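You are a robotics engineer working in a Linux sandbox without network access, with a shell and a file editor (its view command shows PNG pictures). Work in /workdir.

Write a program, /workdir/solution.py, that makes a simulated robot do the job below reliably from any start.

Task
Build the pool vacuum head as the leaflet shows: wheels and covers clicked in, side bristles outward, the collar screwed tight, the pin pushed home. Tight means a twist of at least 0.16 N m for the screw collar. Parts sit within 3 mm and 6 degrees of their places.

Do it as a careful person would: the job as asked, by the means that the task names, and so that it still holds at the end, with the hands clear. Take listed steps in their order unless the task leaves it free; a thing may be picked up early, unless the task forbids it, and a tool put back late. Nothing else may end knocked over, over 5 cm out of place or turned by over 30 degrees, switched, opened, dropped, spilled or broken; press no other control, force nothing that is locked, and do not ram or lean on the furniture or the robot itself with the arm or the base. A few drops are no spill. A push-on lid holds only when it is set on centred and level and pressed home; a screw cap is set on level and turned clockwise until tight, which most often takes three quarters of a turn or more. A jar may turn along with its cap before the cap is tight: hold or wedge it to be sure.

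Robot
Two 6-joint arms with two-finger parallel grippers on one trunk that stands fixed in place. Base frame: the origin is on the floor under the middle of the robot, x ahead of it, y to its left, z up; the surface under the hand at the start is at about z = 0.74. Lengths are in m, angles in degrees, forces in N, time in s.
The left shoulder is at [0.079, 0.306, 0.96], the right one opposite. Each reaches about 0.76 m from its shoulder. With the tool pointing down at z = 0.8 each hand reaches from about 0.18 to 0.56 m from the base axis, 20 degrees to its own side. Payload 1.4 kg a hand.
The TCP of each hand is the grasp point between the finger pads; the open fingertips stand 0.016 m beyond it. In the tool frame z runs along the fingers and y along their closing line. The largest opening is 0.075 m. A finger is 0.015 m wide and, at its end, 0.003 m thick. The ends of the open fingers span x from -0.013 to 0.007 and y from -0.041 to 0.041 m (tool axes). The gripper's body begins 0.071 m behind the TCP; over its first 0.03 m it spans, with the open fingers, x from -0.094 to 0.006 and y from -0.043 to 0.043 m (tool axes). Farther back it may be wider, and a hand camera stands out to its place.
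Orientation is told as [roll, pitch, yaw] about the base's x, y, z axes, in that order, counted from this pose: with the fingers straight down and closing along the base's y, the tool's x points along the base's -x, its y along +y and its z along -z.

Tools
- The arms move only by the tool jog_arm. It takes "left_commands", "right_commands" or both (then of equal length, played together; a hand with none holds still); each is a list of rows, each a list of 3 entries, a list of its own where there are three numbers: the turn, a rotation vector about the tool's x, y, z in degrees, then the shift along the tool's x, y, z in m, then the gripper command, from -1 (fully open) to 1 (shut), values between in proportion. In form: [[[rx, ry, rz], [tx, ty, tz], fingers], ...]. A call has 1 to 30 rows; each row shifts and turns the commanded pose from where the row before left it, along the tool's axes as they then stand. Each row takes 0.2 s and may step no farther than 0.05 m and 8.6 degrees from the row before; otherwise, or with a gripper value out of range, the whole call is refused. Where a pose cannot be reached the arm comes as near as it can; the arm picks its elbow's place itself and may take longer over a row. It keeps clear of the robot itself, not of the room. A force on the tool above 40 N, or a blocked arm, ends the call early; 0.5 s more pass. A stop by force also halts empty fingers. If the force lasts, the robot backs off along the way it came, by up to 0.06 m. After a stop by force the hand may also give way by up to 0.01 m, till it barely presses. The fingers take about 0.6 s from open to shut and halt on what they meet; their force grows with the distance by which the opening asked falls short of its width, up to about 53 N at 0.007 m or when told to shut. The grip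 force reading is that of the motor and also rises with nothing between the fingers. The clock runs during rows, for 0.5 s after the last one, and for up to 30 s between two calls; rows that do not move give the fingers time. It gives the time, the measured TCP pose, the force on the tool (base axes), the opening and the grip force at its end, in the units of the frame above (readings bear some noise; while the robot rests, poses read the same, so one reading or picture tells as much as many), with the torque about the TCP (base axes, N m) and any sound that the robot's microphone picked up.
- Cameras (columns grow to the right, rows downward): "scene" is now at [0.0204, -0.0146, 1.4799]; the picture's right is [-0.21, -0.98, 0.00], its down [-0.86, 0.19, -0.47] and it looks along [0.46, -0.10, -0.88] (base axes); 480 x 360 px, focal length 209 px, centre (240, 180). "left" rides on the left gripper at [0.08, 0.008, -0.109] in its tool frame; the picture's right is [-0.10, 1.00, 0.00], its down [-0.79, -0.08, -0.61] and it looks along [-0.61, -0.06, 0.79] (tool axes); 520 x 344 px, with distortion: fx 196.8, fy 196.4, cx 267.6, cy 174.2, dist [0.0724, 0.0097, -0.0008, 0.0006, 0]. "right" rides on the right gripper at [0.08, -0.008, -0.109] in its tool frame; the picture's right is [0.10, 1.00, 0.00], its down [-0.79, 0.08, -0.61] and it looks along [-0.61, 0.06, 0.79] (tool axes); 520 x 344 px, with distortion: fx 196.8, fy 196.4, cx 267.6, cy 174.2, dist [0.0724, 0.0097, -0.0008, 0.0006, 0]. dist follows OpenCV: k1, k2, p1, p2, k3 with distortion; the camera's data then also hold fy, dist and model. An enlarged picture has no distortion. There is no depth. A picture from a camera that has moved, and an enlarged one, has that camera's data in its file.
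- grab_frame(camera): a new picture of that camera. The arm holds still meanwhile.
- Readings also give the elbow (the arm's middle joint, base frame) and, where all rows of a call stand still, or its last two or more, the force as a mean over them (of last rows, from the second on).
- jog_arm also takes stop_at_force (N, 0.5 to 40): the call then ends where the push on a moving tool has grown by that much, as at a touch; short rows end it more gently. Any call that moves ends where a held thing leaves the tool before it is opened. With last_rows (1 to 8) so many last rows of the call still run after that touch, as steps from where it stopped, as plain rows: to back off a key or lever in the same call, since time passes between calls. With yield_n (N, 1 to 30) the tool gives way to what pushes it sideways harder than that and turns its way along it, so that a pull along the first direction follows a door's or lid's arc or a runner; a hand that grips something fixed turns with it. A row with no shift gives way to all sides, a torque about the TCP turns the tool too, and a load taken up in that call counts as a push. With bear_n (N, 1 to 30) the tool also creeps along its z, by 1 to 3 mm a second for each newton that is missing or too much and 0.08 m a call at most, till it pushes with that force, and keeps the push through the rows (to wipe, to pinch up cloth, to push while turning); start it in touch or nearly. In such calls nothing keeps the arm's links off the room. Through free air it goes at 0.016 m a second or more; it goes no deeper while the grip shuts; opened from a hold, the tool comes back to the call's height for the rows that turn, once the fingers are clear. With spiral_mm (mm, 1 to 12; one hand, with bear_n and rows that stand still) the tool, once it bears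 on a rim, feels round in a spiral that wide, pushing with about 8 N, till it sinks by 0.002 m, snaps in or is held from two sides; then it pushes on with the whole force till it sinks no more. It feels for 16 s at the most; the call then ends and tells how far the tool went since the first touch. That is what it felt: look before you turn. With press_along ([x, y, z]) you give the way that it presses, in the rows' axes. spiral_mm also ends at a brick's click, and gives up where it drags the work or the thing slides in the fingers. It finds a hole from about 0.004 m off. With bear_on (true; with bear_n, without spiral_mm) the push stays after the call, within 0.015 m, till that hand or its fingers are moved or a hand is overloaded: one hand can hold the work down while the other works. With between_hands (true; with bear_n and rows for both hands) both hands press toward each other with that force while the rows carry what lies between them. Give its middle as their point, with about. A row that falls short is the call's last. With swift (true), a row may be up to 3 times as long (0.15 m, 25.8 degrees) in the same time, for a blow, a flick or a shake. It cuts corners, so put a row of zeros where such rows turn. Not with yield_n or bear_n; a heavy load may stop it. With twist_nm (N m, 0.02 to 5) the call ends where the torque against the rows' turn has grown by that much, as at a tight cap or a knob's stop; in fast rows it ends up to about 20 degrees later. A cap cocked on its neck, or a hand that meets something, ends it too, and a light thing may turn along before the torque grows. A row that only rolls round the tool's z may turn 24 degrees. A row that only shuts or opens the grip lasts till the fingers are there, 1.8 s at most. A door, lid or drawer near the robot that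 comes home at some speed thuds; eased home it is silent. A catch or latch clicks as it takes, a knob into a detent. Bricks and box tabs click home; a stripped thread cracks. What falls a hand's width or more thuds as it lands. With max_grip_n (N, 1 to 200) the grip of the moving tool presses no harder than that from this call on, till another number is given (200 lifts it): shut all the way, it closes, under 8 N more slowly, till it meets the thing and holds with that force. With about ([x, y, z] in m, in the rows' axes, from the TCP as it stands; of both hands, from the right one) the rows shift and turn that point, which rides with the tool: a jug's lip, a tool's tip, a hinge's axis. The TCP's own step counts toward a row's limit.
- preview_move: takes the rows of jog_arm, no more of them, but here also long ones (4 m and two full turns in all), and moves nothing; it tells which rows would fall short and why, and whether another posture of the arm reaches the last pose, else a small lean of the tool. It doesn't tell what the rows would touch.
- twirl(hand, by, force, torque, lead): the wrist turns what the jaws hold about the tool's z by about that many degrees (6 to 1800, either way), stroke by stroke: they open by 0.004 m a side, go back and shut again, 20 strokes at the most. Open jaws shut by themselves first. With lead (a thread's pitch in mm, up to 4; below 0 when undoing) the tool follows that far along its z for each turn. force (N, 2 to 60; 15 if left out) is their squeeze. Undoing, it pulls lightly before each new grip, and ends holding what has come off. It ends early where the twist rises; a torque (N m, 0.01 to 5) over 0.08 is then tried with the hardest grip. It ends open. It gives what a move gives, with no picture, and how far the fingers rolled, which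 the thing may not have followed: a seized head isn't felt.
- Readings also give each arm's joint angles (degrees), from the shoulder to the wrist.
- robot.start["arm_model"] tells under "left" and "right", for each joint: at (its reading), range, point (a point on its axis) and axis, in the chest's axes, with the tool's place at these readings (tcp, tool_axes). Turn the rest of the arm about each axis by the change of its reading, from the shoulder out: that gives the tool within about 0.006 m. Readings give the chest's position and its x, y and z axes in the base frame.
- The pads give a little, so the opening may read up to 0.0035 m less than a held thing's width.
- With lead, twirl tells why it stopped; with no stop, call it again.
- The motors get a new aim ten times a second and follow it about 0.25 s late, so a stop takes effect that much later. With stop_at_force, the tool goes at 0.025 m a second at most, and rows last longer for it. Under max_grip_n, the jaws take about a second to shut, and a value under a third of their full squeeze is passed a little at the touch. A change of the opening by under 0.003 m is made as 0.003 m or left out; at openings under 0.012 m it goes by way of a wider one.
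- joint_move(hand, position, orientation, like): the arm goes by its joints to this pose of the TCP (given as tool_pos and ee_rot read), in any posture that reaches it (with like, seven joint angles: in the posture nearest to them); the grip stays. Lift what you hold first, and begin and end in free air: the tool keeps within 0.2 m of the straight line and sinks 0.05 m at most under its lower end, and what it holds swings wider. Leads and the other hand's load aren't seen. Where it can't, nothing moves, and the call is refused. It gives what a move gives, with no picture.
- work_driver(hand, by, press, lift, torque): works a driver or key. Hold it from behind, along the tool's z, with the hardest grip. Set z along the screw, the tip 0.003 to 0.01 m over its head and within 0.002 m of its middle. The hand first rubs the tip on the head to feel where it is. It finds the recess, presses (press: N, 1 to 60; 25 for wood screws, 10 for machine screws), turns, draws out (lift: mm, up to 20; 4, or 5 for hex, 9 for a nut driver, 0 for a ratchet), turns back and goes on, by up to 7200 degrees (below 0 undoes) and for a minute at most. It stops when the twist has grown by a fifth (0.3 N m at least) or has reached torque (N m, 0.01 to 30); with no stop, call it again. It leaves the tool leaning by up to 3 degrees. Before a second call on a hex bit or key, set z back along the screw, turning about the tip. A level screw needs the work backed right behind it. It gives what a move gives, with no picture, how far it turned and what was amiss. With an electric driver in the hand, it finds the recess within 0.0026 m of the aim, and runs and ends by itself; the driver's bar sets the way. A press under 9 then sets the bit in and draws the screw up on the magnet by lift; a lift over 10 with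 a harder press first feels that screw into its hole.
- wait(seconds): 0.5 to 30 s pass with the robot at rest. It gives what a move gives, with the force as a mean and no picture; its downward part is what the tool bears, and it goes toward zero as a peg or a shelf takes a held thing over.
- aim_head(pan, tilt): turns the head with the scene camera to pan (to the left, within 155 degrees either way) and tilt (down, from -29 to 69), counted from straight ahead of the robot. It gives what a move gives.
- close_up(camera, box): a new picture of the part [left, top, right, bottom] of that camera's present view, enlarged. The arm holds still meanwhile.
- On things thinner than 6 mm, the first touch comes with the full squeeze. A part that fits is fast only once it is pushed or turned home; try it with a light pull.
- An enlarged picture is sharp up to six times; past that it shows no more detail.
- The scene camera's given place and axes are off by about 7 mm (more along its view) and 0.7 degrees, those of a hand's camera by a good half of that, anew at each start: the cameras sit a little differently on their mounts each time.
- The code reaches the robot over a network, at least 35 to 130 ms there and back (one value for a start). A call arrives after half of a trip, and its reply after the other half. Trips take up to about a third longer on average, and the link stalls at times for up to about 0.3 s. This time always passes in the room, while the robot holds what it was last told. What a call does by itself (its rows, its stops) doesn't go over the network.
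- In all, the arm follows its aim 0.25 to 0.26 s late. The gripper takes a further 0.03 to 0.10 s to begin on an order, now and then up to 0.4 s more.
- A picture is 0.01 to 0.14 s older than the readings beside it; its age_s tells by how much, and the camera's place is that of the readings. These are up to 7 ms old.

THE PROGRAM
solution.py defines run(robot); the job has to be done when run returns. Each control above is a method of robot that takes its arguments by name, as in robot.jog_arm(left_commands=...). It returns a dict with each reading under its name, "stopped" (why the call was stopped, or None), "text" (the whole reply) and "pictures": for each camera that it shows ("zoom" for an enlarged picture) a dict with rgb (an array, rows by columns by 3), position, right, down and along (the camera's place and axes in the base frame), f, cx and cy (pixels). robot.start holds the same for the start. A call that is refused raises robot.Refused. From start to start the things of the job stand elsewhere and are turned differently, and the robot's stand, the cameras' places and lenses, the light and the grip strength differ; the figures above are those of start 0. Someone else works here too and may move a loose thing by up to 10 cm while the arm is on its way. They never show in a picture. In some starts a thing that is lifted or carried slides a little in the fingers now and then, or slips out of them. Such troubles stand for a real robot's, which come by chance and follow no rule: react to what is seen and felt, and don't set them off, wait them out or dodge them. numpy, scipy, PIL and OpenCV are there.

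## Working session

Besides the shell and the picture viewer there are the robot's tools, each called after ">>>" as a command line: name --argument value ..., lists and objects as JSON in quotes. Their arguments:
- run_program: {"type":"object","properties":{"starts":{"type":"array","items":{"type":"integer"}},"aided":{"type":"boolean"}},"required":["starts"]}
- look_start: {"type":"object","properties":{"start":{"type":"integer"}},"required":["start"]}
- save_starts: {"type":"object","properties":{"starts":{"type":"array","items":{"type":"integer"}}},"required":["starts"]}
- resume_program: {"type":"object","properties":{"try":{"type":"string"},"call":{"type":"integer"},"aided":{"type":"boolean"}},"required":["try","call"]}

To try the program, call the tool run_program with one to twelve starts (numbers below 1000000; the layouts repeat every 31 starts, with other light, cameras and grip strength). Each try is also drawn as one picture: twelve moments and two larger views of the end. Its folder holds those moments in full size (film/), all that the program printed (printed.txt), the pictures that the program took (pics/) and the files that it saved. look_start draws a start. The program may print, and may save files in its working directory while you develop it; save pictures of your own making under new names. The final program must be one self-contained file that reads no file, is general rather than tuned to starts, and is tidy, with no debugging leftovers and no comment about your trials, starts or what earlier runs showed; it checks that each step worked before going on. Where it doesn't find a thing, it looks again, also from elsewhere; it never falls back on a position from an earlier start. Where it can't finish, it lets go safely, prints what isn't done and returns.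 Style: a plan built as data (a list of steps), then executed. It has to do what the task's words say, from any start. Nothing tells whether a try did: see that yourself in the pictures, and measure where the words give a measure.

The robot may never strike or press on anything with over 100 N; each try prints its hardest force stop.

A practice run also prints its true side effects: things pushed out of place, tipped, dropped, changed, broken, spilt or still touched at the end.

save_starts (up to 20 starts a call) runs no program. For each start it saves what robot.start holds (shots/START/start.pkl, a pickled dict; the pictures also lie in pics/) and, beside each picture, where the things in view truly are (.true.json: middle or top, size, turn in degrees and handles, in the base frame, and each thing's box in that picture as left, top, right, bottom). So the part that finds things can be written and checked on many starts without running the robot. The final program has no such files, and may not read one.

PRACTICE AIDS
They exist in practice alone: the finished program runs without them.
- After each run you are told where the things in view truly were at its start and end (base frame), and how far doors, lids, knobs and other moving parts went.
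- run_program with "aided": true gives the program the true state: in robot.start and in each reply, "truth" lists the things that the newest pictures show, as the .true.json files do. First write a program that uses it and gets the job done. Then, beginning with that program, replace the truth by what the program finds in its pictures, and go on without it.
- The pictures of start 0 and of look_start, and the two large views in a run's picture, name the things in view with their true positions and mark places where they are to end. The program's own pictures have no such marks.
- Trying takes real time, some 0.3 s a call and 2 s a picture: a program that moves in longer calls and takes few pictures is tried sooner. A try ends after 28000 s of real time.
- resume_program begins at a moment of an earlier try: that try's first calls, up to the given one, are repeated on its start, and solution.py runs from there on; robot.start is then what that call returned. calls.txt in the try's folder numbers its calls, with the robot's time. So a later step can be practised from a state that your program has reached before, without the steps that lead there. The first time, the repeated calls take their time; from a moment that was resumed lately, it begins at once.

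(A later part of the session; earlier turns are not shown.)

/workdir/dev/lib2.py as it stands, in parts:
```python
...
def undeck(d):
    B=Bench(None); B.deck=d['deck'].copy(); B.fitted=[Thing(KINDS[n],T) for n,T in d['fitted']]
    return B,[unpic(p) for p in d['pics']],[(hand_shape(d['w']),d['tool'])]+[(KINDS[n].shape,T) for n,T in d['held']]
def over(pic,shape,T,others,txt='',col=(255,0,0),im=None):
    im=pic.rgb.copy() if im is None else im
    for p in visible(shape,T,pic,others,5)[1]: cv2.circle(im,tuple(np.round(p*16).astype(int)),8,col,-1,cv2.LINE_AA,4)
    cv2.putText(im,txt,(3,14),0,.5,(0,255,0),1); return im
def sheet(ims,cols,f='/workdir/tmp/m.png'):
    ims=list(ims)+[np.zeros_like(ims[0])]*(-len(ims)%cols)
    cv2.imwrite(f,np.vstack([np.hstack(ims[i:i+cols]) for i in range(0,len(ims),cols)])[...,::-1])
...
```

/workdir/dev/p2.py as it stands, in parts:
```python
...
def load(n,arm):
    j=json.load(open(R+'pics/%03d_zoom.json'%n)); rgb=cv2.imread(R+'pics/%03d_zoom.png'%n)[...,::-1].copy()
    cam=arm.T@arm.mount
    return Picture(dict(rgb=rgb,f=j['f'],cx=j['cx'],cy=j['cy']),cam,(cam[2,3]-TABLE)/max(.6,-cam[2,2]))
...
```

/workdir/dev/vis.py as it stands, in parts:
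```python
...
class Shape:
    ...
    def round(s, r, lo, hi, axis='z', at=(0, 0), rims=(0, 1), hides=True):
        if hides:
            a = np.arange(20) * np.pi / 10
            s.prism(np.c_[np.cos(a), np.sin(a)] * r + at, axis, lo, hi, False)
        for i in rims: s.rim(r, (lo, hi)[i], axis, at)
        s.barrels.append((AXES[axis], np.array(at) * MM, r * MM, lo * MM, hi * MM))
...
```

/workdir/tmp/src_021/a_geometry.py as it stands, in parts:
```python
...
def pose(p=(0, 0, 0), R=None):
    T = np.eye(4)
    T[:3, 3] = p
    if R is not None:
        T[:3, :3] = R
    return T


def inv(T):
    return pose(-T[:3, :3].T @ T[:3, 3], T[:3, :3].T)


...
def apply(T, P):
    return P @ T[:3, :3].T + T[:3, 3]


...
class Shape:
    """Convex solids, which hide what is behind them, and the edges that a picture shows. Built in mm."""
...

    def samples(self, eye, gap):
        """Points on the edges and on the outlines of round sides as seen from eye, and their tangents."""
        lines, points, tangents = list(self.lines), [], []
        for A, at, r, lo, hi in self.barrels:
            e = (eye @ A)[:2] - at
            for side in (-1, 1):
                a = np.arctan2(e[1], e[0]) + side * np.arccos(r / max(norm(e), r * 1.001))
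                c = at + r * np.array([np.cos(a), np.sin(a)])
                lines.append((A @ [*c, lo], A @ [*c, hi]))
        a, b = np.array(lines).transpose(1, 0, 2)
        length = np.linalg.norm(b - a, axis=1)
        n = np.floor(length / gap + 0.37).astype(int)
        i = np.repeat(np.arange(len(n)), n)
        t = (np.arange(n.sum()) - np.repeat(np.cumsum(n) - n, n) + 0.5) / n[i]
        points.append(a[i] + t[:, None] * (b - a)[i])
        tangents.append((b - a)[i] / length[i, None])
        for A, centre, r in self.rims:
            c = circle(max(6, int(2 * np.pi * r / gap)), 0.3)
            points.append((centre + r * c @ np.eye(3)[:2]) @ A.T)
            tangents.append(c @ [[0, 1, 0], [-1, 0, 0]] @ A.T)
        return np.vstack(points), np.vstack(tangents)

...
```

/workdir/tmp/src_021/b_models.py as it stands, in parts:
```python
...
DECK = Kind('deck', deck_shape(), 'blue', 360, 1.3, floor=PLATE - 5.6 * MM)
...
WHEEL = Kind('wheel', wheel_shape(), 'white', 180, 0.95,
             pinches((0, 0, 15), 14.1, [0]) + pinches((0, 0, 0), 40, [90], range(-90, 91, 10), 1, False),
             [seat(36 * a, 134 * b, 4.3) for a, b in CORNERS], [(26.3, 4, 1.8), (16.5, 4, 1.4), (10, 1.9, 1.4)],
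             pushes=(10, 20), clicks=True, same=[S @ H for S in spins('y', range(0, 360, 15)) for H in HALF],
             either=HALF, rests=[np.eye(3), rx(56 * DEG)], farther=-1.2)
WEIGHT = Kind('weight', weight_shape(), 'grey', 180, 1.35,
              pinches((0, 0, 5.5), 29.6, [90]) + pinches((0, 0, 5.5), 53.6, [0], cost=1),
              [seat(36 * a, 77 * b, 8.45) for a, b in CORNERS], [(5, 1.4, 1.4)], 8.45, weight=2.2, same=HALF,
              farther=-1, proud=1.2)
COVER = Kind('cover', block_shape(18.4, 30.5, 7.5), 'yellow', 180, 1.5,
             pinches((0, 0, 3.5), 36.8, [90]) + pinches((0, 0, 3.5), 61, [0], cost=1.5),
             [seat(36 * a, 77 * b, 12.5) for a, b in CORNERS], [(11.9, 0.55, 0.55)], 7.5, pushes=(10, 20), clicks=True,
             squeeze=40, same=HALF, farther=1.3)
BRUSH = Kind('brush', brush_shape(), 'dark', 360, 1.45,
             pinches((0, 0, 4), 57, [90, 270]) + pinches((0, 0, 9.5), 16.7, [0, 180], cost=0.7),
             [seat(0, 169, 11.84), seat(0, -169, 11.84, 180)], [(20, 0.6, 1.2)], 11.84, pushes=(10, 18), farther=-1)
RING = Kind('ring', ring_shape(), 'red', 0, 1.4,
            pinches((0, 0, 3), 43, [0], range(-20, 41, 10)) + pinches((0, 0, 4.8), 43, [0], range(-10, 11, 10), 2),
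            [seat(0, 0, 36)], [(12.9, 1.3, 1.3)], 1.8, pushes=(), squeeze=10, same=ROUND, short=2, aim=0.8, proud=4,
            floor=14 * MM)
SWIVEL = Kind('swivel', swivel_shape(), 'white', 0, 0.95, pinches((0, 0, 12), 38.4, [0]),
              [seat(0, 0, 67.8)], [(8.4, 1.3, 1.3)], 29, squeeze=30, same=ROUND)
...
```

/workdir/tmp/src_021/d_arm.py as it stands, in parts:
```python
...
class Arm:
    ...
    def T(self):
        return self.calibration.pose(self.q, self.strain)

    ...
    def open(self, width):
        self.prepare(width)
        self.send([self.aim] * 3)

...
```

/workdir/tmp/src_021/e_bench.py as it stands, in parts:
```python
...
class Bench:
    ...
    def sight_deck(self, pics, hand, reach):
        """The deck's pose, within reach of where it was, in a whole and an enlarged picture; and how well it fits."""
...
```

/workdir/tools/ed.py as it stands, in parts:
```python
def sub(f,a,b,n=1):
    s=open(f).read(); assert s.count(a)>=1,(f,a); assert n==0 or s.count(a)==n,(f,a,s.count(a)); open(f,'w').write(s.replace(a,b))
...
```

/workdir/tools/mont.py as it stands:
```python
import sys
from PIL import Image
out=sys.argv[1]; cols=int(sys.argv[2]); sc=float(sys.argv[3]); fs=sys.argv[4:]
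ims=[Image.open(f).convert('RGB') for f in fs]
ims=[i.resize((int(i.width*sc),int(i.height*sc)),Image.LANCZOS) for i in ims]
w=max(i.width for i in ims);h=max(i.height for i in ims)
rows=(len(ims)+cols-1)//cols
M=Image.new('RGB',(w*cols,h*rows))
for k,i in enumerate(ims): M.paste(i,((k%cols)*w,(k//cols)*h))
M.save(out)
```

```bash
cd /workdir; cat dev/hooks.py; cat tools/ed.py; cat tools/lg.sh; cat tools/ov.sh; cat dev/full.py; ls dev; ls runs | tail -30
```

```text
import pickle, time, traceback, os
np.set_printoptions(precision=1, suppress=True, linewidth=220)
DEV = dict(moves=[], fits=[], decks=[], t=0, n=0, keys=set(), log=None, calls=0)
def note(*a):
    if DEV['log'] is None: DEV['log'] = open('log.txt', 'w')
    print('%4d %5.0f' % (DEV['calls'], DEV['t']), *a, file=DEV['log'], flush=True)
def dev_reply(arm, r):
    DEV['t'] = r['time']
    new = set(r) - DEV['keys']; DEV['keys'] |= set(r)
    if new and len(new) < 6: note('KEYS', {k: str(r[k])[:150] for k in new})
    if r.get('stopped'): note('STOPPED', r['stopped'], '|', r['text'][:300].replace('\n', ' '))
def dev_move(arm, path, way, peak):
    DEV['moves'].append(dict(t=DEV['t'], side=arm.side, q0=path[0], goal=path[-1], q=arm.q, aim=peak, way=way, load=arm.load))
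def dev_kick(arm, turns, start): DEV.setdefault('kicks', []).append(dict(t=DEV['t'], side=arm.side, turns=turns, got=arm.q - start, q=start, st=arm.friction.sticking.copy(), load=arm.load))
def dev_pic(pic): return dict(jpg=cv2.imencode('.jpg', pic.rgb, [1, 95])[1], f=pic.f, c=pic.centre, cam=pic.T, d=pic.distance)
def dev_deck(bench, pics, hand, reach):
    w = DEV['w']; K = {id(k.shape): k.name for k in PARTS}
    DEV['decks'].append(dict(n=DEV['n'] + 1, t=DEV['t'], pics=[dev_pic(p) for p in pics], tool=hand[0][1], w=w.arm.opening, held=[(K[id(s)], T) for s, T in hand[1:]], reach=reach, deck=bench.deck, side=w.arm.side,
                             fitted=[(t.kind.name, t.T) for t in bench.fitted], q=w.arm.q, strain=w.arm.strain, mount=w.arm.mount, load=w.arm.load))
def dev_fit(stage, name, q, T, pic=None, shape=None, others=(), extra=None):
    if pic is None: return
    DEV['n'] += 1; os.makedirs('ov', exist_ok=True); im = pic.rgb.copy()
    for p in visible(shape, T, pic, others, 6)[1]: cv2.circle(im, tuple(np.round(p * 16).astype(int)), 8, (255, 0, 0), -1, cv2.LINE_AA, 4)
    cv2.putText(im, '%d %s %s %s' % (DEV['n'], stage, name, np.round(q, 2).tolist()), (3, 14), 0, .5, (0, 255, 0), 1)
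    cv2.imwrite('ov/%03d_%s_%s.jpg' % (DEV['n'], stage, name), im[..., ::-1])
    if stage != 'deck': note('   fit', DEV['n'], stage, name, np.round(q, 2).tolist(), T[:3, 3] * 1e3)
    if stage in ('inspect', 'held', 'seated'):
        DEV['fits'].append(dict(n=DEV['n'], stage=stage, name=name, q=q, T=T, jpg=cv2.imencode('.jpg', pic.rgb, [1, 93])[1], f=pic.f, c=pic.centre, cam=pic.T, tool=others[0][1], w=DEV['w'].arm.opening, deck=DEV['w'].bench.deck, extra=extra))
class Counting:
    def __init__(s, robot): s.r = robot; s.start = robot.start; s.Refused = robot.Refused
    def __getattr__(s, k):
        def f(**kw):
            DEV['calls'] += 1
            return getattr(s.r, k)(**kw)
        return f
def dev_state(w, name, step):
    S = dict(calls=DEV['calls'], step=step, arms=[{k: getattr(a, k) for k in ('aim', 'q', 'mount', 'fingers', 'load', 'opening', 'strain')} | dict(cal=a.calibration.values, views=a.calibration.views, fr=(a.friction.terms, a.friction.spread)) for a in w.arms],
             arm=w.arm and w.arm.side, deck=w.bench.deck, middle=w.bench.middle, loose=[(t.kind.name, t.T) for t in w.bench.loose], fitted=[(t.kind.name, t.T) for t in w.bench.fitted],
             start={k: v for k, v in DEV['start'].items() if k not in ('pictures', 'text', 'truth')} | dict(pictures={k: dict(v, rgb=v['rgb'].shape) for k, v in DEV['start']['pictures'].items()}))
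    os.makedirs('state', exist_ok=True); pickle.dump(S, open('state/%s.pkl' % name, 'wb')); note('STATE', name)
def dev_restore(robot, S):
    now = robot.start; st = S['start']; robot.start = DEV['start'] = dict(st, pictures={k: dict(v, rgb=np.zeros(v['rgb'], np.uint8)) for k, v in st['pictures'].items()})
    w = DEV['w'] = Job(robot); K = {k.name: k for k in PARTS + [TRAY, STAND]}
    for a, s in zip(w.arms, S['arms']):
        for k in ('aim', 'q', 'mount', 'fingers', 'load', 'opening', 'strain'): setattr(a, k, s[k])
        a.calibration.use(s['cal']); a.calibration.views = s['views']; a.friction.terms, a.friction.spread = s['fr']
        if a.side == S['arm']: w.arm = a
    b = w.bench; b.deck, b.middle = S['deck'], S['middle']; b.loose = [Thing(K[n], T) for n, T in S['loose']]; b.fitted = [Thing(K[n], T) for n, T in S['fitted']]
    DEV['calls'] = S['calls']; w.step = S['step']
    return w
def dev_save():
    pickle.dump(dict(moves=DEV['moves'], fits=DEV['fits'], decks=DEV['decks'], kicks=DEV.get('kicks'), views=DEV.get('views'), wides=DEV.get('wides')), open('data.pkl', 'wb'))
def dev_claim(tag):
    for k in range(99):
        try: os.close(os.open('/tmp/claim_%s_%d' % (tag, k), os.O_CREAT | os.O_EXCL)); return k
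        except FileExistsError: pass
def dev_run(robot, only=range(99), state=None, go_on=False):
    robot = Counting(robot); DEV['start'] = robot.start; t0 = time.time(); failed = []
    w = DEV['w'] = dev_restore(robot, state) if state else Job(robot)
    try:
        for i, (name, *step) in enumerate(plan()):
            if state and i <= state['step'] or i not in only or {18: 17, 20: 19}.get(i) in failed: continue
            note('STEP', i, name, 'real %.0f cpu %.0f' % (time.time() - t0, time.process_time()))
            trouble = w.attempt(*step)
            if trouble:
                print('FAILED', name, repr(trouble)); failed += [i] + [20] * (i == 19); w.give_up()
                if not go_on or i == 0: break
            dev_state(w, '%02d' % i, i); dev_save()
    except Exception as e:
        note(traceback.format_exc()); print(repr(e))
    dev_save()
def dev_views(w, kind, T, views):
    b = w.bench
    DEV.setdefault('views', []).append(dict(t=DEV['t'], name=kind.name, T=T, views=[[dev_pic(p) for p in v] for v in views], deck=b.deck, middle=b.middle, truth=DEV.get('truth'),
        fitted=[(t.kind.name, t.T) for t in b.fitted], loose=[(t.kind.name, t.T) for t in b.loose]))
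_suspects = Bench.suspects
def suspects(b, kind, pic, hand):
    DEV.setdefault('wides', []).append(dict(t=DEV['t'], name=kind.name, pic=dev_pic(pic), tool=hand[0][1], w=DEV['w'].arm.opening, deck=b.deck, middle=b.middle, truth=DEV.get('truth'),
        fitted=[(t.kind.name, t.T) for t in b.fitted], loose=[(t.kind.name, t.T) for t in b.loose]))
    return _suspects(b, kind, pic, hand)
Bench.suspects = suspects
def sub(f,a,b,n=1):
    s=open(f).read(); assert s.count(a)>=1,(f,a); assert n==0 or s.count(a)==n,(f,a,s.count(a)); open(f,'w').write(s.replace(a,b))
def between(f,a,b,new):
    s=open(f).read(); i=s.index(a); j=s.index(b,i+1) if b else len(s); open(f,'w').write(s[:i]+new+s[j:])
A,B,C,D,E,F,G,H=['/workdir/src/'+n+'.py' for n in 'a_geometry b_models c_vision d_arm e_bench f_plan g_job h_steps'.split()]
#!/bin/bash
# lg.sh run from to [pattern to drop]
awk -v a=$2 -v b=$3 '$2>=a && $2<=b' runs/$1/log.txt | grep -vE "${4:- fit }" | sed -E 's/ +/ /g; s/\[ /[/g; s/\. /.0 /g' | cut -c1-150
#!/bin/bash
# ov.sh run t0 t1 stage-pattern sed-selection [cols] [scale]
python tools/mont.py tmp/m.png ${6:-3} ${7:-1} $(awk -v a=$2 -v b=$3 '$2>=a && $2<=b' runs/$1/log.txt | grep -E "fit [0-9]+ ($4)" | awk -v r=$1 '{printf "runs/%s/ov/%03d_%s_%s.jpg\n",r,$4,$5,$6}' | sed -n "$5")
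def run(robot): dev_run(robot)
base.py
draw.py
f1.py
full.py
g1.py
g10.py
g11.py
g12.py
g13.py
g14.py
g15.py
g2.py
g3.py
g4.py
g5.py
g6.py
g7.py
g8.py
g9.py
geofit.py
geofit2.py
h1.py
h10.py
h11.py
h12.py
h13.py
h2.py
h3.py
h4.py
h5.py
h6.py
h7.py
h8.py
h9.py
hooks.py
i1.py
i2.py
i3.py
i4.py
i5.py
i6.py
j1.py
j2.py
j3.py
j4.py
j5.py
j6.py
k1.py
k10.py
k2.py
k3.py
k4.py
k5.py
k6.py
k7.py
k8.py
k9.py
l1.py
l2.py
l3.py
l4.py
lib.py
lib2.py
m1.py
m2.py
main1.py
main2.py
mock.py
mockd.py
mockx.py
mv.py
n1.py
n2.py
n3.py
n4.py
n5.py
n6.py
n7.py
n8.py
o1.py
p1.py
p2.py
p3.py
p4.py
p5.py
parts.py
probe1.py
q1.py
q2.py
q3.py
q4.py
q5.py
q6.py
q7.py
q8.py
r1.py
shapes.py
v1.py
v2.py
v3.py
v4.py
vis.py
x1.py
x17.py
x18.py
x19.py
x2.py
x20.py
x21.py
x3.py
x4.py
x5.py
x6.py
x_nudge.py
x_scene.py
017_start33
017_start35
017_start37
017_start38
017_start40
017_start42
017_start44
017_start49
018_start31
019_start63
019_start66
019_start70
019_start78
019_start81
020_start63
020_start66
020_start69
020_start70
020_start71
020_start78
021_start101
021_start103
021_start104
021_start109
021_start111
021_start112
021_start93
021_start96
021_start97
021_start98
```

```bash
cd /workdir; cat dev/mock.py; cat dev/lib2.py
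```

```text
"""mock.py layouts...: runs the whole plan on an ideal robot with the vision patched out."""
from lib2 import *
import lib2, traceback
V=os.environ.get('V')
class Mock:
    class Refused(Exception): pass
    def __init__(s,st):
        s.start=pickle.load(open(f'../shots/{st%31}/start.pkl','rb')); s.r={k:v for k,v in s.start.items() if k!='pictures'}; s.r['stopped']=None; s.calls=0; s.t=0
        s.cmd={d:pose(s.r[d+'_tool_pos'],Rotation.from_euler('xyz',s.r[d+'_ee_rot'],degrees=True).as_matrix()@DOWN) for d in ('left','right')}; s.q={}; s.turned=0
    def out(s,d):
        a=s.w.arms[d=='right']; c=a.chain.ik(s.cmd[d])-a.sag(a.q); q=s.q.get(d,c); b=a.friction.lead(np.ones(6),a.chain.levers(q))-a.friction.lead(np.zeros(6),a.chain.levers(q))
        s.q[d]=q=np.clip(q,c-abs(b),c+abs(b)); T=a.chain.fk(q)
        s.r[d+'_tool_pos']=T[:3,3]; s.r[d+'_ee_rot']=Rotation.from_matrix(T[:3,:3]@DOWN).as_euler('xyz',degrees=True)
    def jog_arm(s,left_commands=None,right_commands=None,**o):
        s.calls+=1; r={}
        for d,rows in (('left',left_commands),('right',right_commands)):
            for t,sh,f in rows or ():
                assert norm(t)<=8.6 and norm(sh)<=.05 and abs(f)<=1 and len(rows)<=30
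                s.cmd[d]=s.cmd[d]@pose(sh,rot(np.array(t)*DEG)); s.out(d); s.t+=.2
                s.r[d+'_gripper_width']=(1-f)/2*WIDEST if f<1 else s.width
                if 'twist_nm' in o:
                    s.turned+=abs(t[2])
                    if s.turned>300: return dict(s.r,stopped='twist')
        s.t+=.6
        return dict(s.r)
    def joint_move(s,hand,position,orientation,like):
        s.cmd[hand]=pose(position,Rotation.from_euler('xyz',orientation,degrees=True).as_matrix()@DOWN); s.out(hand); return dict(s.r)
    def close_up(s,camera,box): return dict(pictures=dict(zoom=dict(rgb=np.full((86,130,3),128,np.uint8),f=50,cx=65,cy=43)))
    def wait(s,seconds): return dict(s.r)
lib2.measure=lambda shape,T,*a,**k:(T,.6)
Bench.inspect=lambda *a:True
Bench.sight_deck=Bench.glimpse_deck=lambda s,*a:(s.deck,.5)
Worker.find_fingers=lambda s:True
Calibration.learn=lambda s,*a:s.views.append(a)
Friction.learn=lambda *a:None
_pick=Route.pick; _take=Worker.take; _press=Arm.press; _over=Bench.overview
def pick(s,*a):
    r=_pick(s,*a); R.width=r[2].width; return r
Route.pick=pick
def press(s,force,at,*a,**k):
    aim=s.aim; _press(s,force*.02,at,*a)
    if norm(force)>(30 if len(R.w.bench.fitted)%3==0 else 15): s.sounds+='snap'
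Arm.press=press
def nudge(s,turns): s.follow(s.q+turns,moving=turns!=0)
Arm.nudge=nudge
Arm.resists=lambda s,w:True
Arm.stir=lambda *a:None
_sf=Worker.sight_fitted
Worker.sight_fitted=lambda s,p:(_sf(s,p),p.T)[1]
RELAYS=[]
_sq=Job.squeeze_pin
def sq(s): R.width=.0536; _sq(s)
Job.squeeze_pin=sq
_sd=Worker.set_down
def sd(s,*a): RELAYS.append(s.kind.name); return _sd(s,*a)
Worker.set_down=sd
_dn=Worker.draw_nearer
def dn(s,t):
    pull=best_pull(s.arms,t,Relief(s.bench.obstacles(t)))[2]; RELAYS.append('PULL-'+t.kind.name); sv=s.survey
    s.survey=lambda: s.bench.loose.append(Thing(t.kind,shifted(t.T,pull*.8))); _dn(s,t); del s.survey
Worker.draw_nearer=dn
_pa=Worker.put_aside
def pa(s,t,c): _pa(s,t,c); RELAYS.append('ASIDE(%d,%d)'%tuple(s.bench.loose[-1].T[:2,3]*1e3))
Worker.put_aside=pa
if V: lib2.note=lambda *a: print('  ',*a) if a[0] in V.split(',') or V=='all' else None
else: lib2.note=lambda *a: print('   ',*a) if a[0]=='TROUBLE' else None
for st in map(int,sys.argv[1:]):
    D=pickle.load(open(glob.glob(f'../runs/*_start{st}/scene.pkl')[0],'rb')); m=mosaic0(D); lib2.mosaic=lambda r: Picture(m,given_pose(m),.85)
    R=Mock(st); w=R.w=Job(R); t0=time.time(); R.width=.05
    def over(s):
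        if s.deck is None:
            f=f'../tmp/over{st}.pkl'
            if os.path.exists(f):
                s.deck,s.middle,L=pickle.load(open(f,'rb')); s.loose=[Thing(KINDS[n],T) for n,T in L]
            else:
                _over(s); pickle.dump((s.deck,s.middle,[(t.kind.name,t.T) for t in s.loose]),open(f,'wb'))
            print(st,'missing',[k.name for k in PARTS if s.missing(k)],end=' ')
            for k in PARTS:
                if s.missing(k): s.loose.append(Thing(k,k.lying(rz(1),*(s.middle[:2]+[.22,-.27]))))
    Bench.overview=over
    try:
        for name,*step in plan():
            if V: print(name)
            tr=w.attempt(*step)
            if tr:
                print(st,'FAILED',name,repr(tr)); pickle.dump((w.bench.deck,w.bench.middle,[(t.kind.name,t.T) for t in w.bench.loose],[(t.kind.name,t.T) for t in w.bench.fitted]),open(f'../tmp/fail{st}.pkl','wb')); break
    except Exception: traceback.print_exc()
    print(st,'calls',R.calls,'time %.0f'%R.t,'cpu %.0f'%(time.time()-t0),'relays',*RELAYS,flush=True); RELAYS.clear()
import os,pickle,glob,sys,time
_d=os.path.dirname(os.path.abspath(__file__))
for _f in sorted(glob.glob(os.path.join(_d,'../src/*.py'))): exec(compile(open(_f).read(),_f,'exec'))
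exec(open(os.path.join(_d,'draw.py')).read())
def dev_reply(*a): pass
dev_views=dev_kick=dev_move=dev_fit=dev_deck=note=dev_reply
np.set_printoptions(precision=2,suppress=True,linewidth=200)
def mosaic0(D):
    t=D['tiles']; w=D['wide']; out=[]
    for k,z in enumerate(t):
        x,y=k%4*120,100+k//4*90; a=w['rgb'][y:y+90,x:x+120].astype(np.float32); b=cv2.resize(z['rgb'],(120,90),interpolation=cv2.INTER_AREA).astype(np.float32)
        out.append(np.clip(z['rgb']*np.median((a+5)/(b+5),(0,1)),0,255).astype(np.uint8))
    return dict(t[0],rgb=np.vstack([np.hstack(out[:4]),np.hstack(out[4:])]))
KINDS={k.name:k for k in PARTS+[TRAY,STAND]}
def unpic(p):
    return Picture(dict(rgb=cv2.imdecode(p['jpg'],1),f=p['f'],cx=p['c'][0]+.5,cy=p['c'][1]+.5),p['cam'],p.get('d',.2))
def undeck(d):
    B=Bench(None); B.deck=d['deck'].copy(); B.fitted=[Thing(KINDS[n],T) for n,T in d['fitted']]
    return B,[unpic(p) for p in d['pics']],[(hand_shape(d['w']),d['tool'])]+[(KINDS[n].shape,T) for n,T in d['held']]
def over(pic,shape,T,others,txt='',col=(255,0,0),im=None):
    im=pic.rgb.copy() if im is None else im
    for p in visible(shape,T,pic,others,5)[1]: cv2.circle(im,tuple(np.round(p*16).astype(int)),8,col,-1,cv2.LINE_AA,4)
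    cv2.putText(im,txt,(3,14),0,.5,(0,255,0),1); return im
def sheet(ims,cols,f='/workdir/tmp/m.png'):
    ims=list(ims)+[np.zeros_like(ims[0])]*(-len(ims)%cols)
    cv2.imwrite(f,np.vstack([np.hstack(ims[i:i+cols]) for i in range(0,len(ims),cols)])[...,::-1])
U=np.repeat([MM,DEG],3)
```

```bash
cd /workdir; cp -r src tmp/src_021b; for s in 93 96 97 98 101 103 104 109 111 112; do echo -n "$s: "; grep -c " deck " runs/021_start$s/log.txt; done; cd dev; cat q7.py | head -40; python - <<'E'
import pickle
D=pickle.load(open('../runs/021_start93/data.pkl','rb'))
print({k:len(v or []) for k,v in D.items()})
print([(d['n'],int(d['t']),len(d['fitted']),round(d['reach']*1e3)) for d in D['decks']][-60:])
E
```

```text
93: 22
96: 26
97: 8
98: 19
101: 11
103: 0
104: 19
109: 41
111: 25
112: 17
from lib2 import *
import lib2
lib2.note=lambda *a: print(*a)
ims=[]
for run,name,tmin in (('020_start69','weight',400),('020_start66','weight',600),('020_start70','fork',1700),('020_start71','weight',600),('017_start38','cover',1000),('017_start40','brush',1100)):
    D=pickle.load(open('../runs/%s/data.pkl'%run,'rb')); d=[d for d in D['decks'] if d['t']>tmin and len(d['pics'])>1]
    d=max(d[:12] if name!='fork' else d,key=lambda d:d['tool'][2,3]); B,pics,hand=undeck(d); kind=KINDS[name]; B.middle=np.r_[B.deck[:2,3],TABLE]
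    print(run,[np.round((B.deck@t.T)[:3,3]*1e3).tolist() for t in B.fitted if t.kind is kind]); B.fitted=[t for t in B.fitted if t.kind is not kind]
    t0=time.time(); S=B.suspects(kind,pics[0],hand); print(time.time()-t0); im=pics[0].rgb.copy()
    for T in S: over(pics[0],kind.shape,T,[],im=im)
    ims.append(im)
sheet(ims,3)
{'moves': 408, 'fits': 268, 'decks': 97, 'kicks': 385, 'views': 0, 'wides': 0}
[(164, 1076, 7, 12), (166, 1079, 7, 6), (170, 1095, 8, 12), (176, 1139, 8, 12), (178, 1142, 8, 6), (190, 1199, 9, 12), (192, 1202, 9, 6), (204, 1265, 10, 12), (206, 1268, 10, 6), (220, 1311, 11, 12), (222, 1322, 11, 12), (229, 1373, 11, 12), (231, 1377, 11, 6), (243, 1425, 12, 12), (245, 1429, 12, 6), (253, 1451, 13, 12), (259, 1489, 13, 12), (261, 1493, 13, 6), (269, 1518, 14, 12), (278, 1572, 14, 12), (280, 1575, 14, 6), (286, 1593, 15, 12), (292, 1621, 15, 12), (294, 1624, 15, 6), (300, 1637, 16, 12), (306, 1677, 16, 12), (308, 1680, 16, 6), (316, 1706, 17, 12), (318, 1722, 17, 12), (321, 1743, 17, 12), (323, 1767, 17, 12), (325, 1793, 17, 12), (327, 1819, 17, 12), (329, 1844, 17, 12), (331, 1873, 17, 12), (333, 1899, 17, 12), (335, 1925, 17, 12), (337, 1949, 17, 12), (339, 1967, 17, 12), (341, 1999, 17, 12), (343, 2026, 17, 12), (345, 2049, 17, 12), (351, 2080, 17, 12), (353, 2083, 17, 6), (359, 2101, 17, 6), (415, 2391, 18, 12), (426, 2455, 18, 12), (428, 2459, 18, 6), (436, 2501, 18, 6), (446, 2525, 19, 12), (448, 2539, 19, 12), (451, 2570, 19, 12), (452, 2570, 19, 55), (453, 2605, 19, 12), (456, 2613, 19, 6), (457, 2613, 19, 55), (458, 2640, 19, 12), (459, 2640, 19, 55), (460, 2675, 19, 12), (463, 2683, 19, 6)]
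```

```bash
cd /workdir; cat > /tmp/e1.py <<'E'
from ed import *
sub(A,'''    def samples(self, eye, gap):''','''    def add(self, other, T):
        """Takes in another shape, at that pose."""
        R, t = T[:3, :3], T[:3, 3]
        self.corners += [apply(T, corners) for corners in other.corners]
        self.planes += [(planes @ inv(T)).astype(np.float32) for planes in other.planes]
        self.lines += [apply(T, np.array(line)) for line in other.lines]
        self.rims += [(R @ A, centre + t @ R @ A, r) for A, centre, r in other.rims]
        for A, at, r, lo, hi in other.barrels:
            *across, along = t @ R @ A
            self.barrels.append((R @ A, at + across, r, lo + along, hi + along))

    def samples(self, eye, gap):''')
E
cd tools; PYTHONPATH=. python /tmp/e1.py; cd ../dev; cat > s1.py <<'E'
from lib2 import *
import lib2
ims=[]
D=pickle.load(open('../runs/%s/data.pkl'%sys.argv[1],'rb'))
for d in D['decks']:
    if d['n'] not in map(int,sys.argv[2:]): continue
    B,pics,hand=undeck(d); T,q=B.sight_deck(pics,hand,d['reach'])
    S=Shape(); S.add(DECK.shape,pose())
    for t in B.fitted:
        if t.kind in (WHEEL,COVER,BRUSH,SWIVEL): S.add(t.kind.shape,t.T)
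    oth=hand+[(t.kind.shape,B.deck@t.T) for t in B.fitted if t.kind not in (WHEEL,COVER,BRUSH,SWIVEL,WEIGHT,RING)]
    for p in pics: ims.append(over(p,S,T,oth,'%d %.2f'%(d['n'],q))[:340,:516])
sheet(ims,2)
E
OMP_NUM_THREADS=1 python s1.py 021_start93 351 426 451
```

```text
(no output)
```

View /workdir/tmp/m.png

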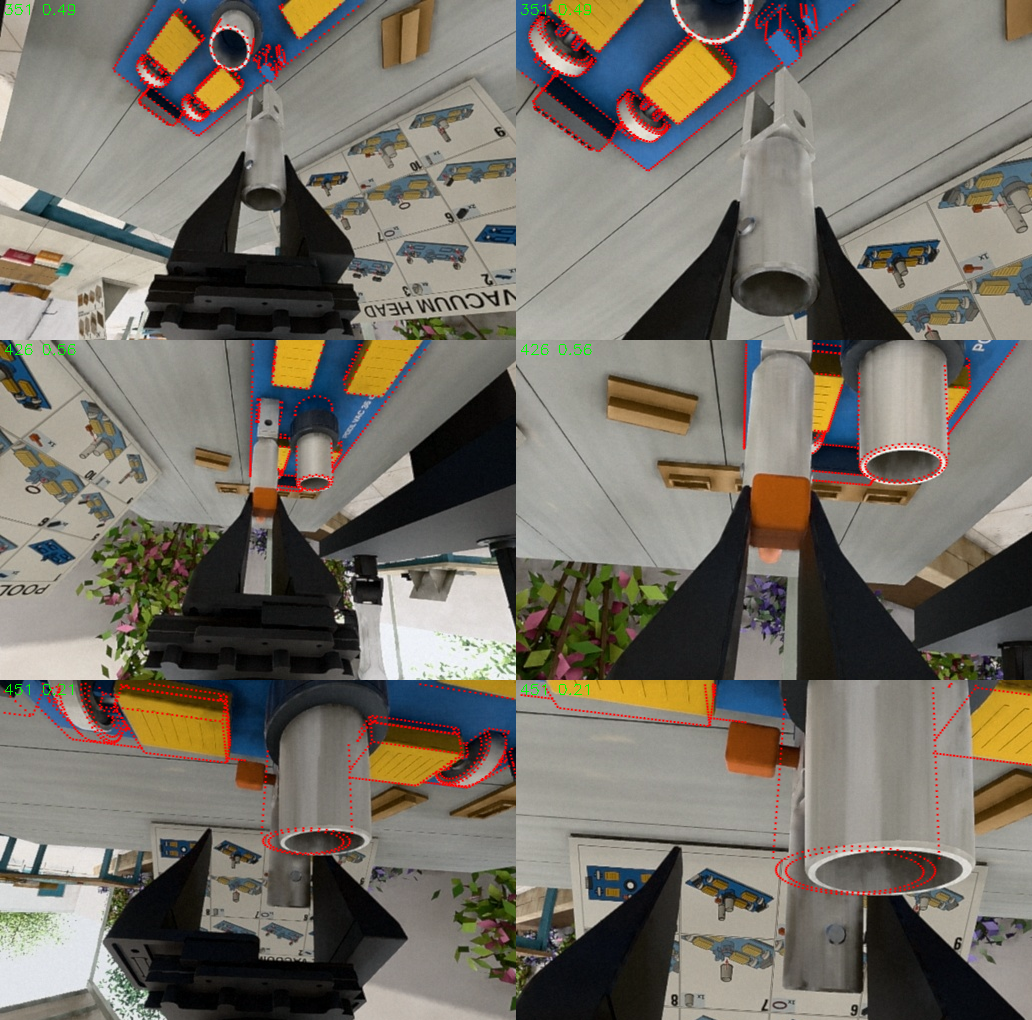

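```bash
cd /workdir; for r in runs/0{17,18,19,20,21}_start*; do if grep -q "light\|squeeze" $r/log.txt; then echo "== $r"; awk '/STEP .* fit the pin/{f=1} f' $r/log.txt | grep -E "GATE|light|squeeze|SEATED|standing|TROUBLE| deck " | sed -E 's/ +/ /g; s/\[ /[/g' | cut -c1-130 | awk '/passed/{p=1} p' | head -14; fi; done
```

```text
== runs/017_start31
1660 2546 GATE 30 aim [0. 0.] passed
1667 2557 standing 19.7 [0. 0.2] [-0.3 -1.1 1.1]
1667 2557 GATE 23.6 aim [0. 0.] passed
1669 2559 standing 8.8 [0.9 0.7] [-0.1 -0.2 -0.1]
1674 2564 SEATED pin 0.57 0.59 [0.5 -6.2 -0.2 -1. -1.5 0.9] [0.6 -5.7 -0.5] 
1676 2564 SEATED pin 0.56 0.61 [0.5 -6. -0.3 -1.2 -0.7 1.8] [0.5 -5.4 -0.7] 
1698 2606 squeeze at [5.2 2.1 9.2 -0.4 -1.2 0.1] [-4.9 -2.8 6.4]
1699 2613 squeeze 6 w 54.0 6.9
1700 2614 squeeze 12 w 54.0 10.3
1701 2616 squeeze 20 w 53.8 20.1
1702 2618 squeeze 30 w 53.6 30.9
1703 2619 squeeze 50 w 53.2 51.9
1707 2623 SEATED pin 0.43 0.51 [-0.1 -0.9 -0.1 0.6 -0.4 0.5] [-1.5 -0.4 0.6] 
== runs/017_start33
 744 1122 GATE 30 aim [0.4 0.4] passed
 749 1129 standing 21.5 [-0.3 0.8] [-0.7 -0.3 0.5]
 749 1129 GATE 23.6 aim [0.4 0.4] BLOCKED farther -2.6
 756 1139 standing 21.7 [-0.5 0.3] [-0.7 -0.3 0.7]
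 756 1139 GATE 23.6 aim [1. 0.8] BLOCKED farther -3.5
 769 1156 standing 19.2 [0.1 -1.1] [-0.2 -0.7 0.6]
 769 1156 GATE 23.6 aim [1.6 -1.2] passed
 771 1158 standing 8.9 [0.1 -1.4] [-0.4 -0.4 0.5]
 776 1164 SEATED pin 0.59 0.63 [-0. -9.6 0. -0.3 0.7 -0.1] [-0.1 -9.2 3.9] 
 778 1164 SEATED pin 0.61 0.63 [-0. -9.6 0. -0.2 0.6 0.1] [-0.1 -9.5 3.2] 
 800 1203 squeeze at [3.5 1.6 8.3 -1.4 -0.9 1.2] [-3.2 -2.5 5.8]
 801 1209 squeeze 6 w 54.2 8.4
 802 1211 squeeze 12 w 54.2 8.1
 803 1212 squeeze 20 w 54.0 16.4
== runs/017_start44
 711 1282 GATE 30 aim [0. 0.2] passed
 725 1303 standing 24.0 [-1.7 -0.4] [-0.6 0.3 0.2]
 725 1303 GATE 23.6 aim [0. 0.2] BLOCKED farther -2.0
 739 1324 standing 23.2 [-1.4 -1. ] [-0.9 -0.1 0.2]
 739 1324 GATE 23.6 aim [0.2 0.4] BLOCKED farther -1.7
 753 1344 standing 23.4 [-1.4 -0.4] [-1. -0. 0.2]
 753 1344 GATE 23.6 aim [0.6 0.6] BLOCKED farther -1.6
 767 1364 standing 23.3 [-1.2 -1.4] [-0.9 0.1 0.1]
 767 1364 GATE 23.6 aim [1.2 -0.2] BLOCKED farther -1.4
 773 1373 standing 24.8 [0.9 1.2] [-1. -0.4 -0.2]
 773 1373 GATE 23.6 aim [-0.6 2. ] BLOCKED farther -2.2
 787 1393 standing 22.7 [-1.2 -1.8] [-0.4 0.5 0. ]
 787 1393 GATE 23.6 aim [0.4 -2.4] BLOCKED farther -1.6
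 794 1403 standing 24.8 [-1.9 1.5] [-0.7 0.5 0. ]
== runs/020_start63
 970 1442 GATE 29 aim [0. 0.] passed
 973 1446 standing 11.4 [-0.3 -2.6] [-0.7 0.4 -0.2]
 973 1446 light 6 9.7
 973 1446 RESULT pin 1 [18.6 11.4] deck [-0.5 0.2 -0.1]
 976 1450 standing 41.6 [1.3 -4.1] [-0.3 0.6 -1.7]
 981 1456 standing 37.6 [-1.1 107.5] [0.3 0.6 0.7]
 984 1460 standing 39.0 [5.1 2. ] [0.3 -0.5 -0.9]
 988 1465 standing 35.8 [3.1 1.8] [2.1 -0.4 -0.9]
 993 1472 standing 26.8 [-1.8 -2. ] [-0.4 -0.2 1. ]
 995 1474 standing 21.2 [-1.5 -1.8] [-0.3 0.4 -0.1]
 995 1474 GATE 29 aim [0. 0.] passed
 998 1478 standing 13.1 [-1.3 -2.4] [-1.6 0.2 -0. ]
 998 1478 light 6 10.4
 998 1478 RESULT pin 1 [21.2 13.1] deck [-1.1 0.4 -0.1]
== runs/020_start66
 909 1322 GATE 29 aim [0. 0.] passed
 912 1326 standing 13.8 [-0.1 -1.7] [-0.4 0.5 -0.3]
 912 1326 light 6 9.7
 912 1326 RESULT pin 1 [19.3 13.8] deck [-1. 1.2 0.1]
 915 1330 standing 42.9 [-3.4 -1.7] [1.3 1.3 -0.3]
 920 1337 standing 37.4 [-0.7 110.3] [-0.3 0.4 0.1]
 923 1341 standing 35.9 [4. 0.6] [0.2 -0.3 -0.6]
 925 1343 standing 36.5 [3.7 -0.7] [0. -0.1 -0.7]
 930 1350 standing 27.3 [-0.4 -2.1] [-1.9 -0.1 -0.1]
 932 1353 standing 21.7 [0. -1.4] [-0.3 0.3 -0.3]
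 932 1353 GATE 29 aim [0. 0.] passed
 935 1357 standing 9.9 [0.3 -1.2] [-1.1 -0.3 0.1]
 935 1357 light 6 9.5
 935 1357 RESULT pin 1 [21.7 9.9] deck [-0.2 -0.2 -0.1]
== runs/020_start69
 653 920 GATE 29 aim [0.2 0. ] passed
 656 924 standing 12.5 [0.5 -0.8] [-0.3 -0.3 -0.3]
 656 924 light 6 8.7
 656 924 RESULT pin 2 [18.6 12.5] deck [-1.5 2.2 0.2]
 659 928 standing 40.0 [-0.5 -1. ] [1.3 -0.3 0.6]
 664 934 standing 33.4 [-1.9 111. ] [0.3 0.2 0.4]
 667 938 standing 38.5 [9.5 3.1] [0.1 -0.6 -1.5]
 677 951 standing 35.9 [4.3 -0.3] [-0.4 0.2 -0.5]
 680 954 standing 26.5 [-1.5 -1.2] [-2.2 -0.2 0.5]
 682 957 standing 21.0 [1. -0.5] [-0.1 -0.2 -0.6]
 682 957 GATE 29 aim [0. 0.] passed
 685 960 standing 11.2 [0. -2.1] [-1.7 -0.2 -0. ]
 685 960 light 6 9.5
 685 960 RESULT pin 1 [21. 11.2] deck [-0.1 0.5 -0.2]
== runs/020_start70
 806 1164 GATE 29 aim [0. 0.] passed
 809 1168 standing 12.8 [-0.2 -1.2] [-0.4 -0. -0.1]
 809 1168 light 6 9.1
 809 1168 RESULT pin 1 [21.2 12.8] deck [-1.1 0.9 0.1]
 812 1172 standing 41.1 [-0.1 0.4] [1.5 -0. 0.2]
 817 1178 standing 35.9 [0.2 110.2] [0.3 0.1 -0. ]
 820 1182 standing 35.3 [4.5 0.2] [0.1 -0.4 -0.5]
 821 1182 standing 36.1 [4.6 0.5] [-0. -0.5 -0.6]
 824 1186 standing 28.5 [-0.3 -2.5] [-2.1 -0.3 0.6]
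 826 1188 standing 21.7 [0.4 -1.1] [-0.5 0.4 -0.3]
 826 1188 GATE 29 aim [0. 0.] passed
 829 1192 standing 13.4 [-0.1 -1.5] [-1. 0.3 -0.2]
 829 1192 light 6 9.8
 829 1192 RESULT pin 1 [21.7 13.4] deck [-0.8 1.2 -0.1]
== runs/020_start71
 965 1486 GATE 29 aim [0. 0.] passed
 968 1490 standing 12.4 [-0.1 -1.6] [-0.5 0.3 -0.5]
 968 1490 light 6 9.4
 968 1490 RESULT pin 1 [21.7 12.4] deck [-0.5 0.7 0.1]
 971 1495 standing 40.0 [-0.9 -3.7] [0.7 0.6 -0.3]
 976 1501 standing 36.1 [1. 110.4] [-0. 0. 0.]
 979 1505 standing 33.2 [5.1 0.1] [0.3 0.1 -0.8]
 983 1510 standing 35.6 [5.6 0. ] [0.2 0.3 -0.9]
 985 1513 standing 27.9 [-0.9 -0.4] [-0.4 0.3 0.2]
 987 1515 standing 20.2 [-1.7 -0.9] [-0.4 0.4 -0.3]
 987 1515 GATE 29 aim [0. 0.] passed
 990 1519 standing 13.0 [-0.5 -1.8] [-0.6 0.6 -0.3]
 990 1519 light 6 9.5
 990 1519 RESULT pin 1 [20.2 13. ] deck [-0.9 0.4 0.1]
== runs/020_start78
1059 1483 GATE 29 aim [-0.2 0. ] passed
1062 1486 standing 14.7 [-0.5 -2. ] [-1.2 0.5 -0.4]
1062 1486 light 6 9.1
1062 1486 RESULT pin 2 [21.4 14.7] deck [-1.6 0.5 -0. ]
1065 1491 standing 39.3 [-1.1 -0.9] [1.2 0.9 -0.4]
1070 1497 standing 37.7 [0.7 113.5] [0.5 -0.3 -0.2]
1073 1501 standing 34.5 [8.5 2.3] [0.4 -0.2 -0.6]
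1077 1506 standing 36.1 [6.2 -0.7] [-0.2 0.5 -0.2]
1081 1511 standing 27.6 [-1.7 -1.1] [-1.3 0.4 0.3]
1083 1513 standing 25.2 [-1.6 -3.6] [-1.3 0.7 -0.3]
1083 1513 GATE 29 aim [0. 0.] passed
1086 1517 standing 14.4 [-0.7 -2.3] [-0.7 0.1 -0.4]
1086 1517 light 6 8.5
1086 1517 RESULT pin 1 [25.2 14.4] deck [-0.3 -0.4 -0.3]
== runs/021_start109
1697 2800 GATE 29 aim [0. 0.] passed
1700 2804 standing 14.9 [-0.5 -2.6] [-0.8 0.4 -0.1]
1700 2804 light 6 9.0
1705 2809 deck 0.49 [-0. -3.9 1.1 0.2 -1. 0.1]
1705 2809 SEATED pin 0.46 0.56 [0.6 -16.9 -0.2 0.7 0.8 0.3] [0.5 -14.3 -3. ] 
1711 2822 deck 0.36 [-0.9 1.8 1. 0.1 1.9 0.2]
1716 2827 squeeze at [2.4 0.9 4.5 0.2 -0.2 0.7] [-0.3 -2. 0.8]
1718 2834 squeeze 8 w 27.2 6.6
1719 2836 squeeze 30 w 26.7 32.1
1721 2840 TROUBLE Trouble('the pin does not go home') 
1729 2851 deck 0.53 [2.4 -3.5 -0.5 -0.1 0.9 0.6]
1732 2854 deck 0.33 [-1.2 2.7 -0.3 -0.3 -0.7 -0.4]
1735 2858 squeeze at [0.5 1.2 2.3 0.1 -0.2 0.5] [-1.6 -2.4 0.3]
1737 2866 squeeze 8 w 34.3 6.2
== runs/021_start111
1429 2367 GATE 29 aim [0. 0.] passed
1432 2370 standing 17.4 [-0. -1.7] [-1.4 0.2 -0.5]
1432 2370 light 6 10.3
1435 2374 standing 17.0 [0.2 -2.5] [-2.1 0.3 -0.6]
1435 2374 light 12 9.9
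1438 2378 standing 14.4 [0. -2.4] [-1.1 -0.2 -0.3]
1438 2378 light 20 17.4
1443 2383 SEATED pin 0.51 0.58 [0. -19.4 -0.1 1.1 -0. 0.1] [0. -16.9 -2.4] 
1454 2402 squeeze at [1.3 1. 1.5 0.3 -0.1 0.1] [0.8 2.2 1.2]
1456 2411 squeeze 8 w 53.9 8.7
1457 2412 squeeze 30 w 53.7 27.2
== runs/021_start112
1466 2457 GATE 29 aim [0. 0.] passed
1469 2461 standing 13.8 [0.6 -2. ] [-4. 0.1 0.1]
1469 2461 light 6 4.8
1474 2466 SEATED pin 0.45 0.51 [0.5 -16.6 -0.1 -1.6 2.1 1.4] [0.6 -15.9 -0.9] 
1480 2480 deck 0.48 [0. -3.2 0.8 0.2 1. 0. ]
1485 2486 deck 0.39 [0.6 1.6 -0.3 -0.1 -0. 0.2]
1485 2486 squeeze at [0.8 -1. 1. 0.2 -0.1 -0.1] [-0.7 -0.6 -0.6]
1487 2494 squeeze 8 w 54.2 7.5
1488 2496 squeeze 30 w 53.8 27.6
== runs/021_start93
1479 2517 GATE 29 aim [-0.2 0. ] passed
1482 2520 standing 13.7 [0.1 -2. ] [-0.8 0.1 -0.2]
1482 2520 light 6 9.7
1487 2526 SEATED pin 0.45 0.57 [0.1 -16.6 -2.9 -2.5 -0.8 -0.6] [0.1 -16.6 -2.9] 
1497 2544 deck 0.43 [-0.6 2.6 -0.1 -0. 0. -0.5]
1497 2544 squeeze at [-0.2 -0.3 0.3 0.1 0.1 1.2] [-0.9 -0.8 -1.6]
1499 2553 squeeze 8 w 70.7 5.0
1500 2555 squeeze 30 w 62.5 31.2
1502 2559 TROUBLE Trouble('the pin does not go home') 
1510 2571 deck 0.28 [-3. 10.1 -1.7 0.6 -0.6 -3.5]
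1510 2571 TROUBLE Lost('the deck is not where it was') 
1533 2608 deck 0.56 [0. -2.5 -0. -0. -0. 0.4]
1538 2613 deck 0.36 [-0.3 3.3 -0.1 -0.2 -0.2 -0.3]
1538 2613 squeeze at [0.6 -2. 1. 0.5 0.2 0.5] [-0.9 -0.8 0.6]
== runs/021_start98
1580 2613 GATE 29 aim [0. 0.] passed
1583 2617 standing 15.7 [0.5 -2.7] [-1.7 0.5 -0.3]
1583 2617 light 6 9.4
1586 2621 standing 13.3 [-0.5 -2.7] [-0.7 0. 0. ]
1586 2621 light 12 9.0
1591 2626 SEATED pin 0.55 0.62 [-0.4 -17.1 -0.1 0.6 -0.4 -0.5] [-0.7 -15.7 -1.6] 
1604 2649 squeeze at [-0.6 -0.2 1.5 -0.4 0.1 -1.2] [0.1 -0.8 0. ]
1606 2656 squeeze 8 w 26.7 6.9
1607 2657 squeeze 30 w 26.5 28.2
1609 2662 TROUBLE Trouble('the pin does not go home') 
1619 2676 deck 0.38 [-1.7 2.7 -0.2 0. 0. -0.2]
1622 2679 deck 0.54 [1.3 -2.8 -0.3 -0. 0. 0.2]
1622 2679 squeeze at [-1.2 3.8 2.8 0.2 -0.3 -0.1] [-0.7 -1.8 2.4]
1624 2688 squeeze 8 w 54.0 11.8
```

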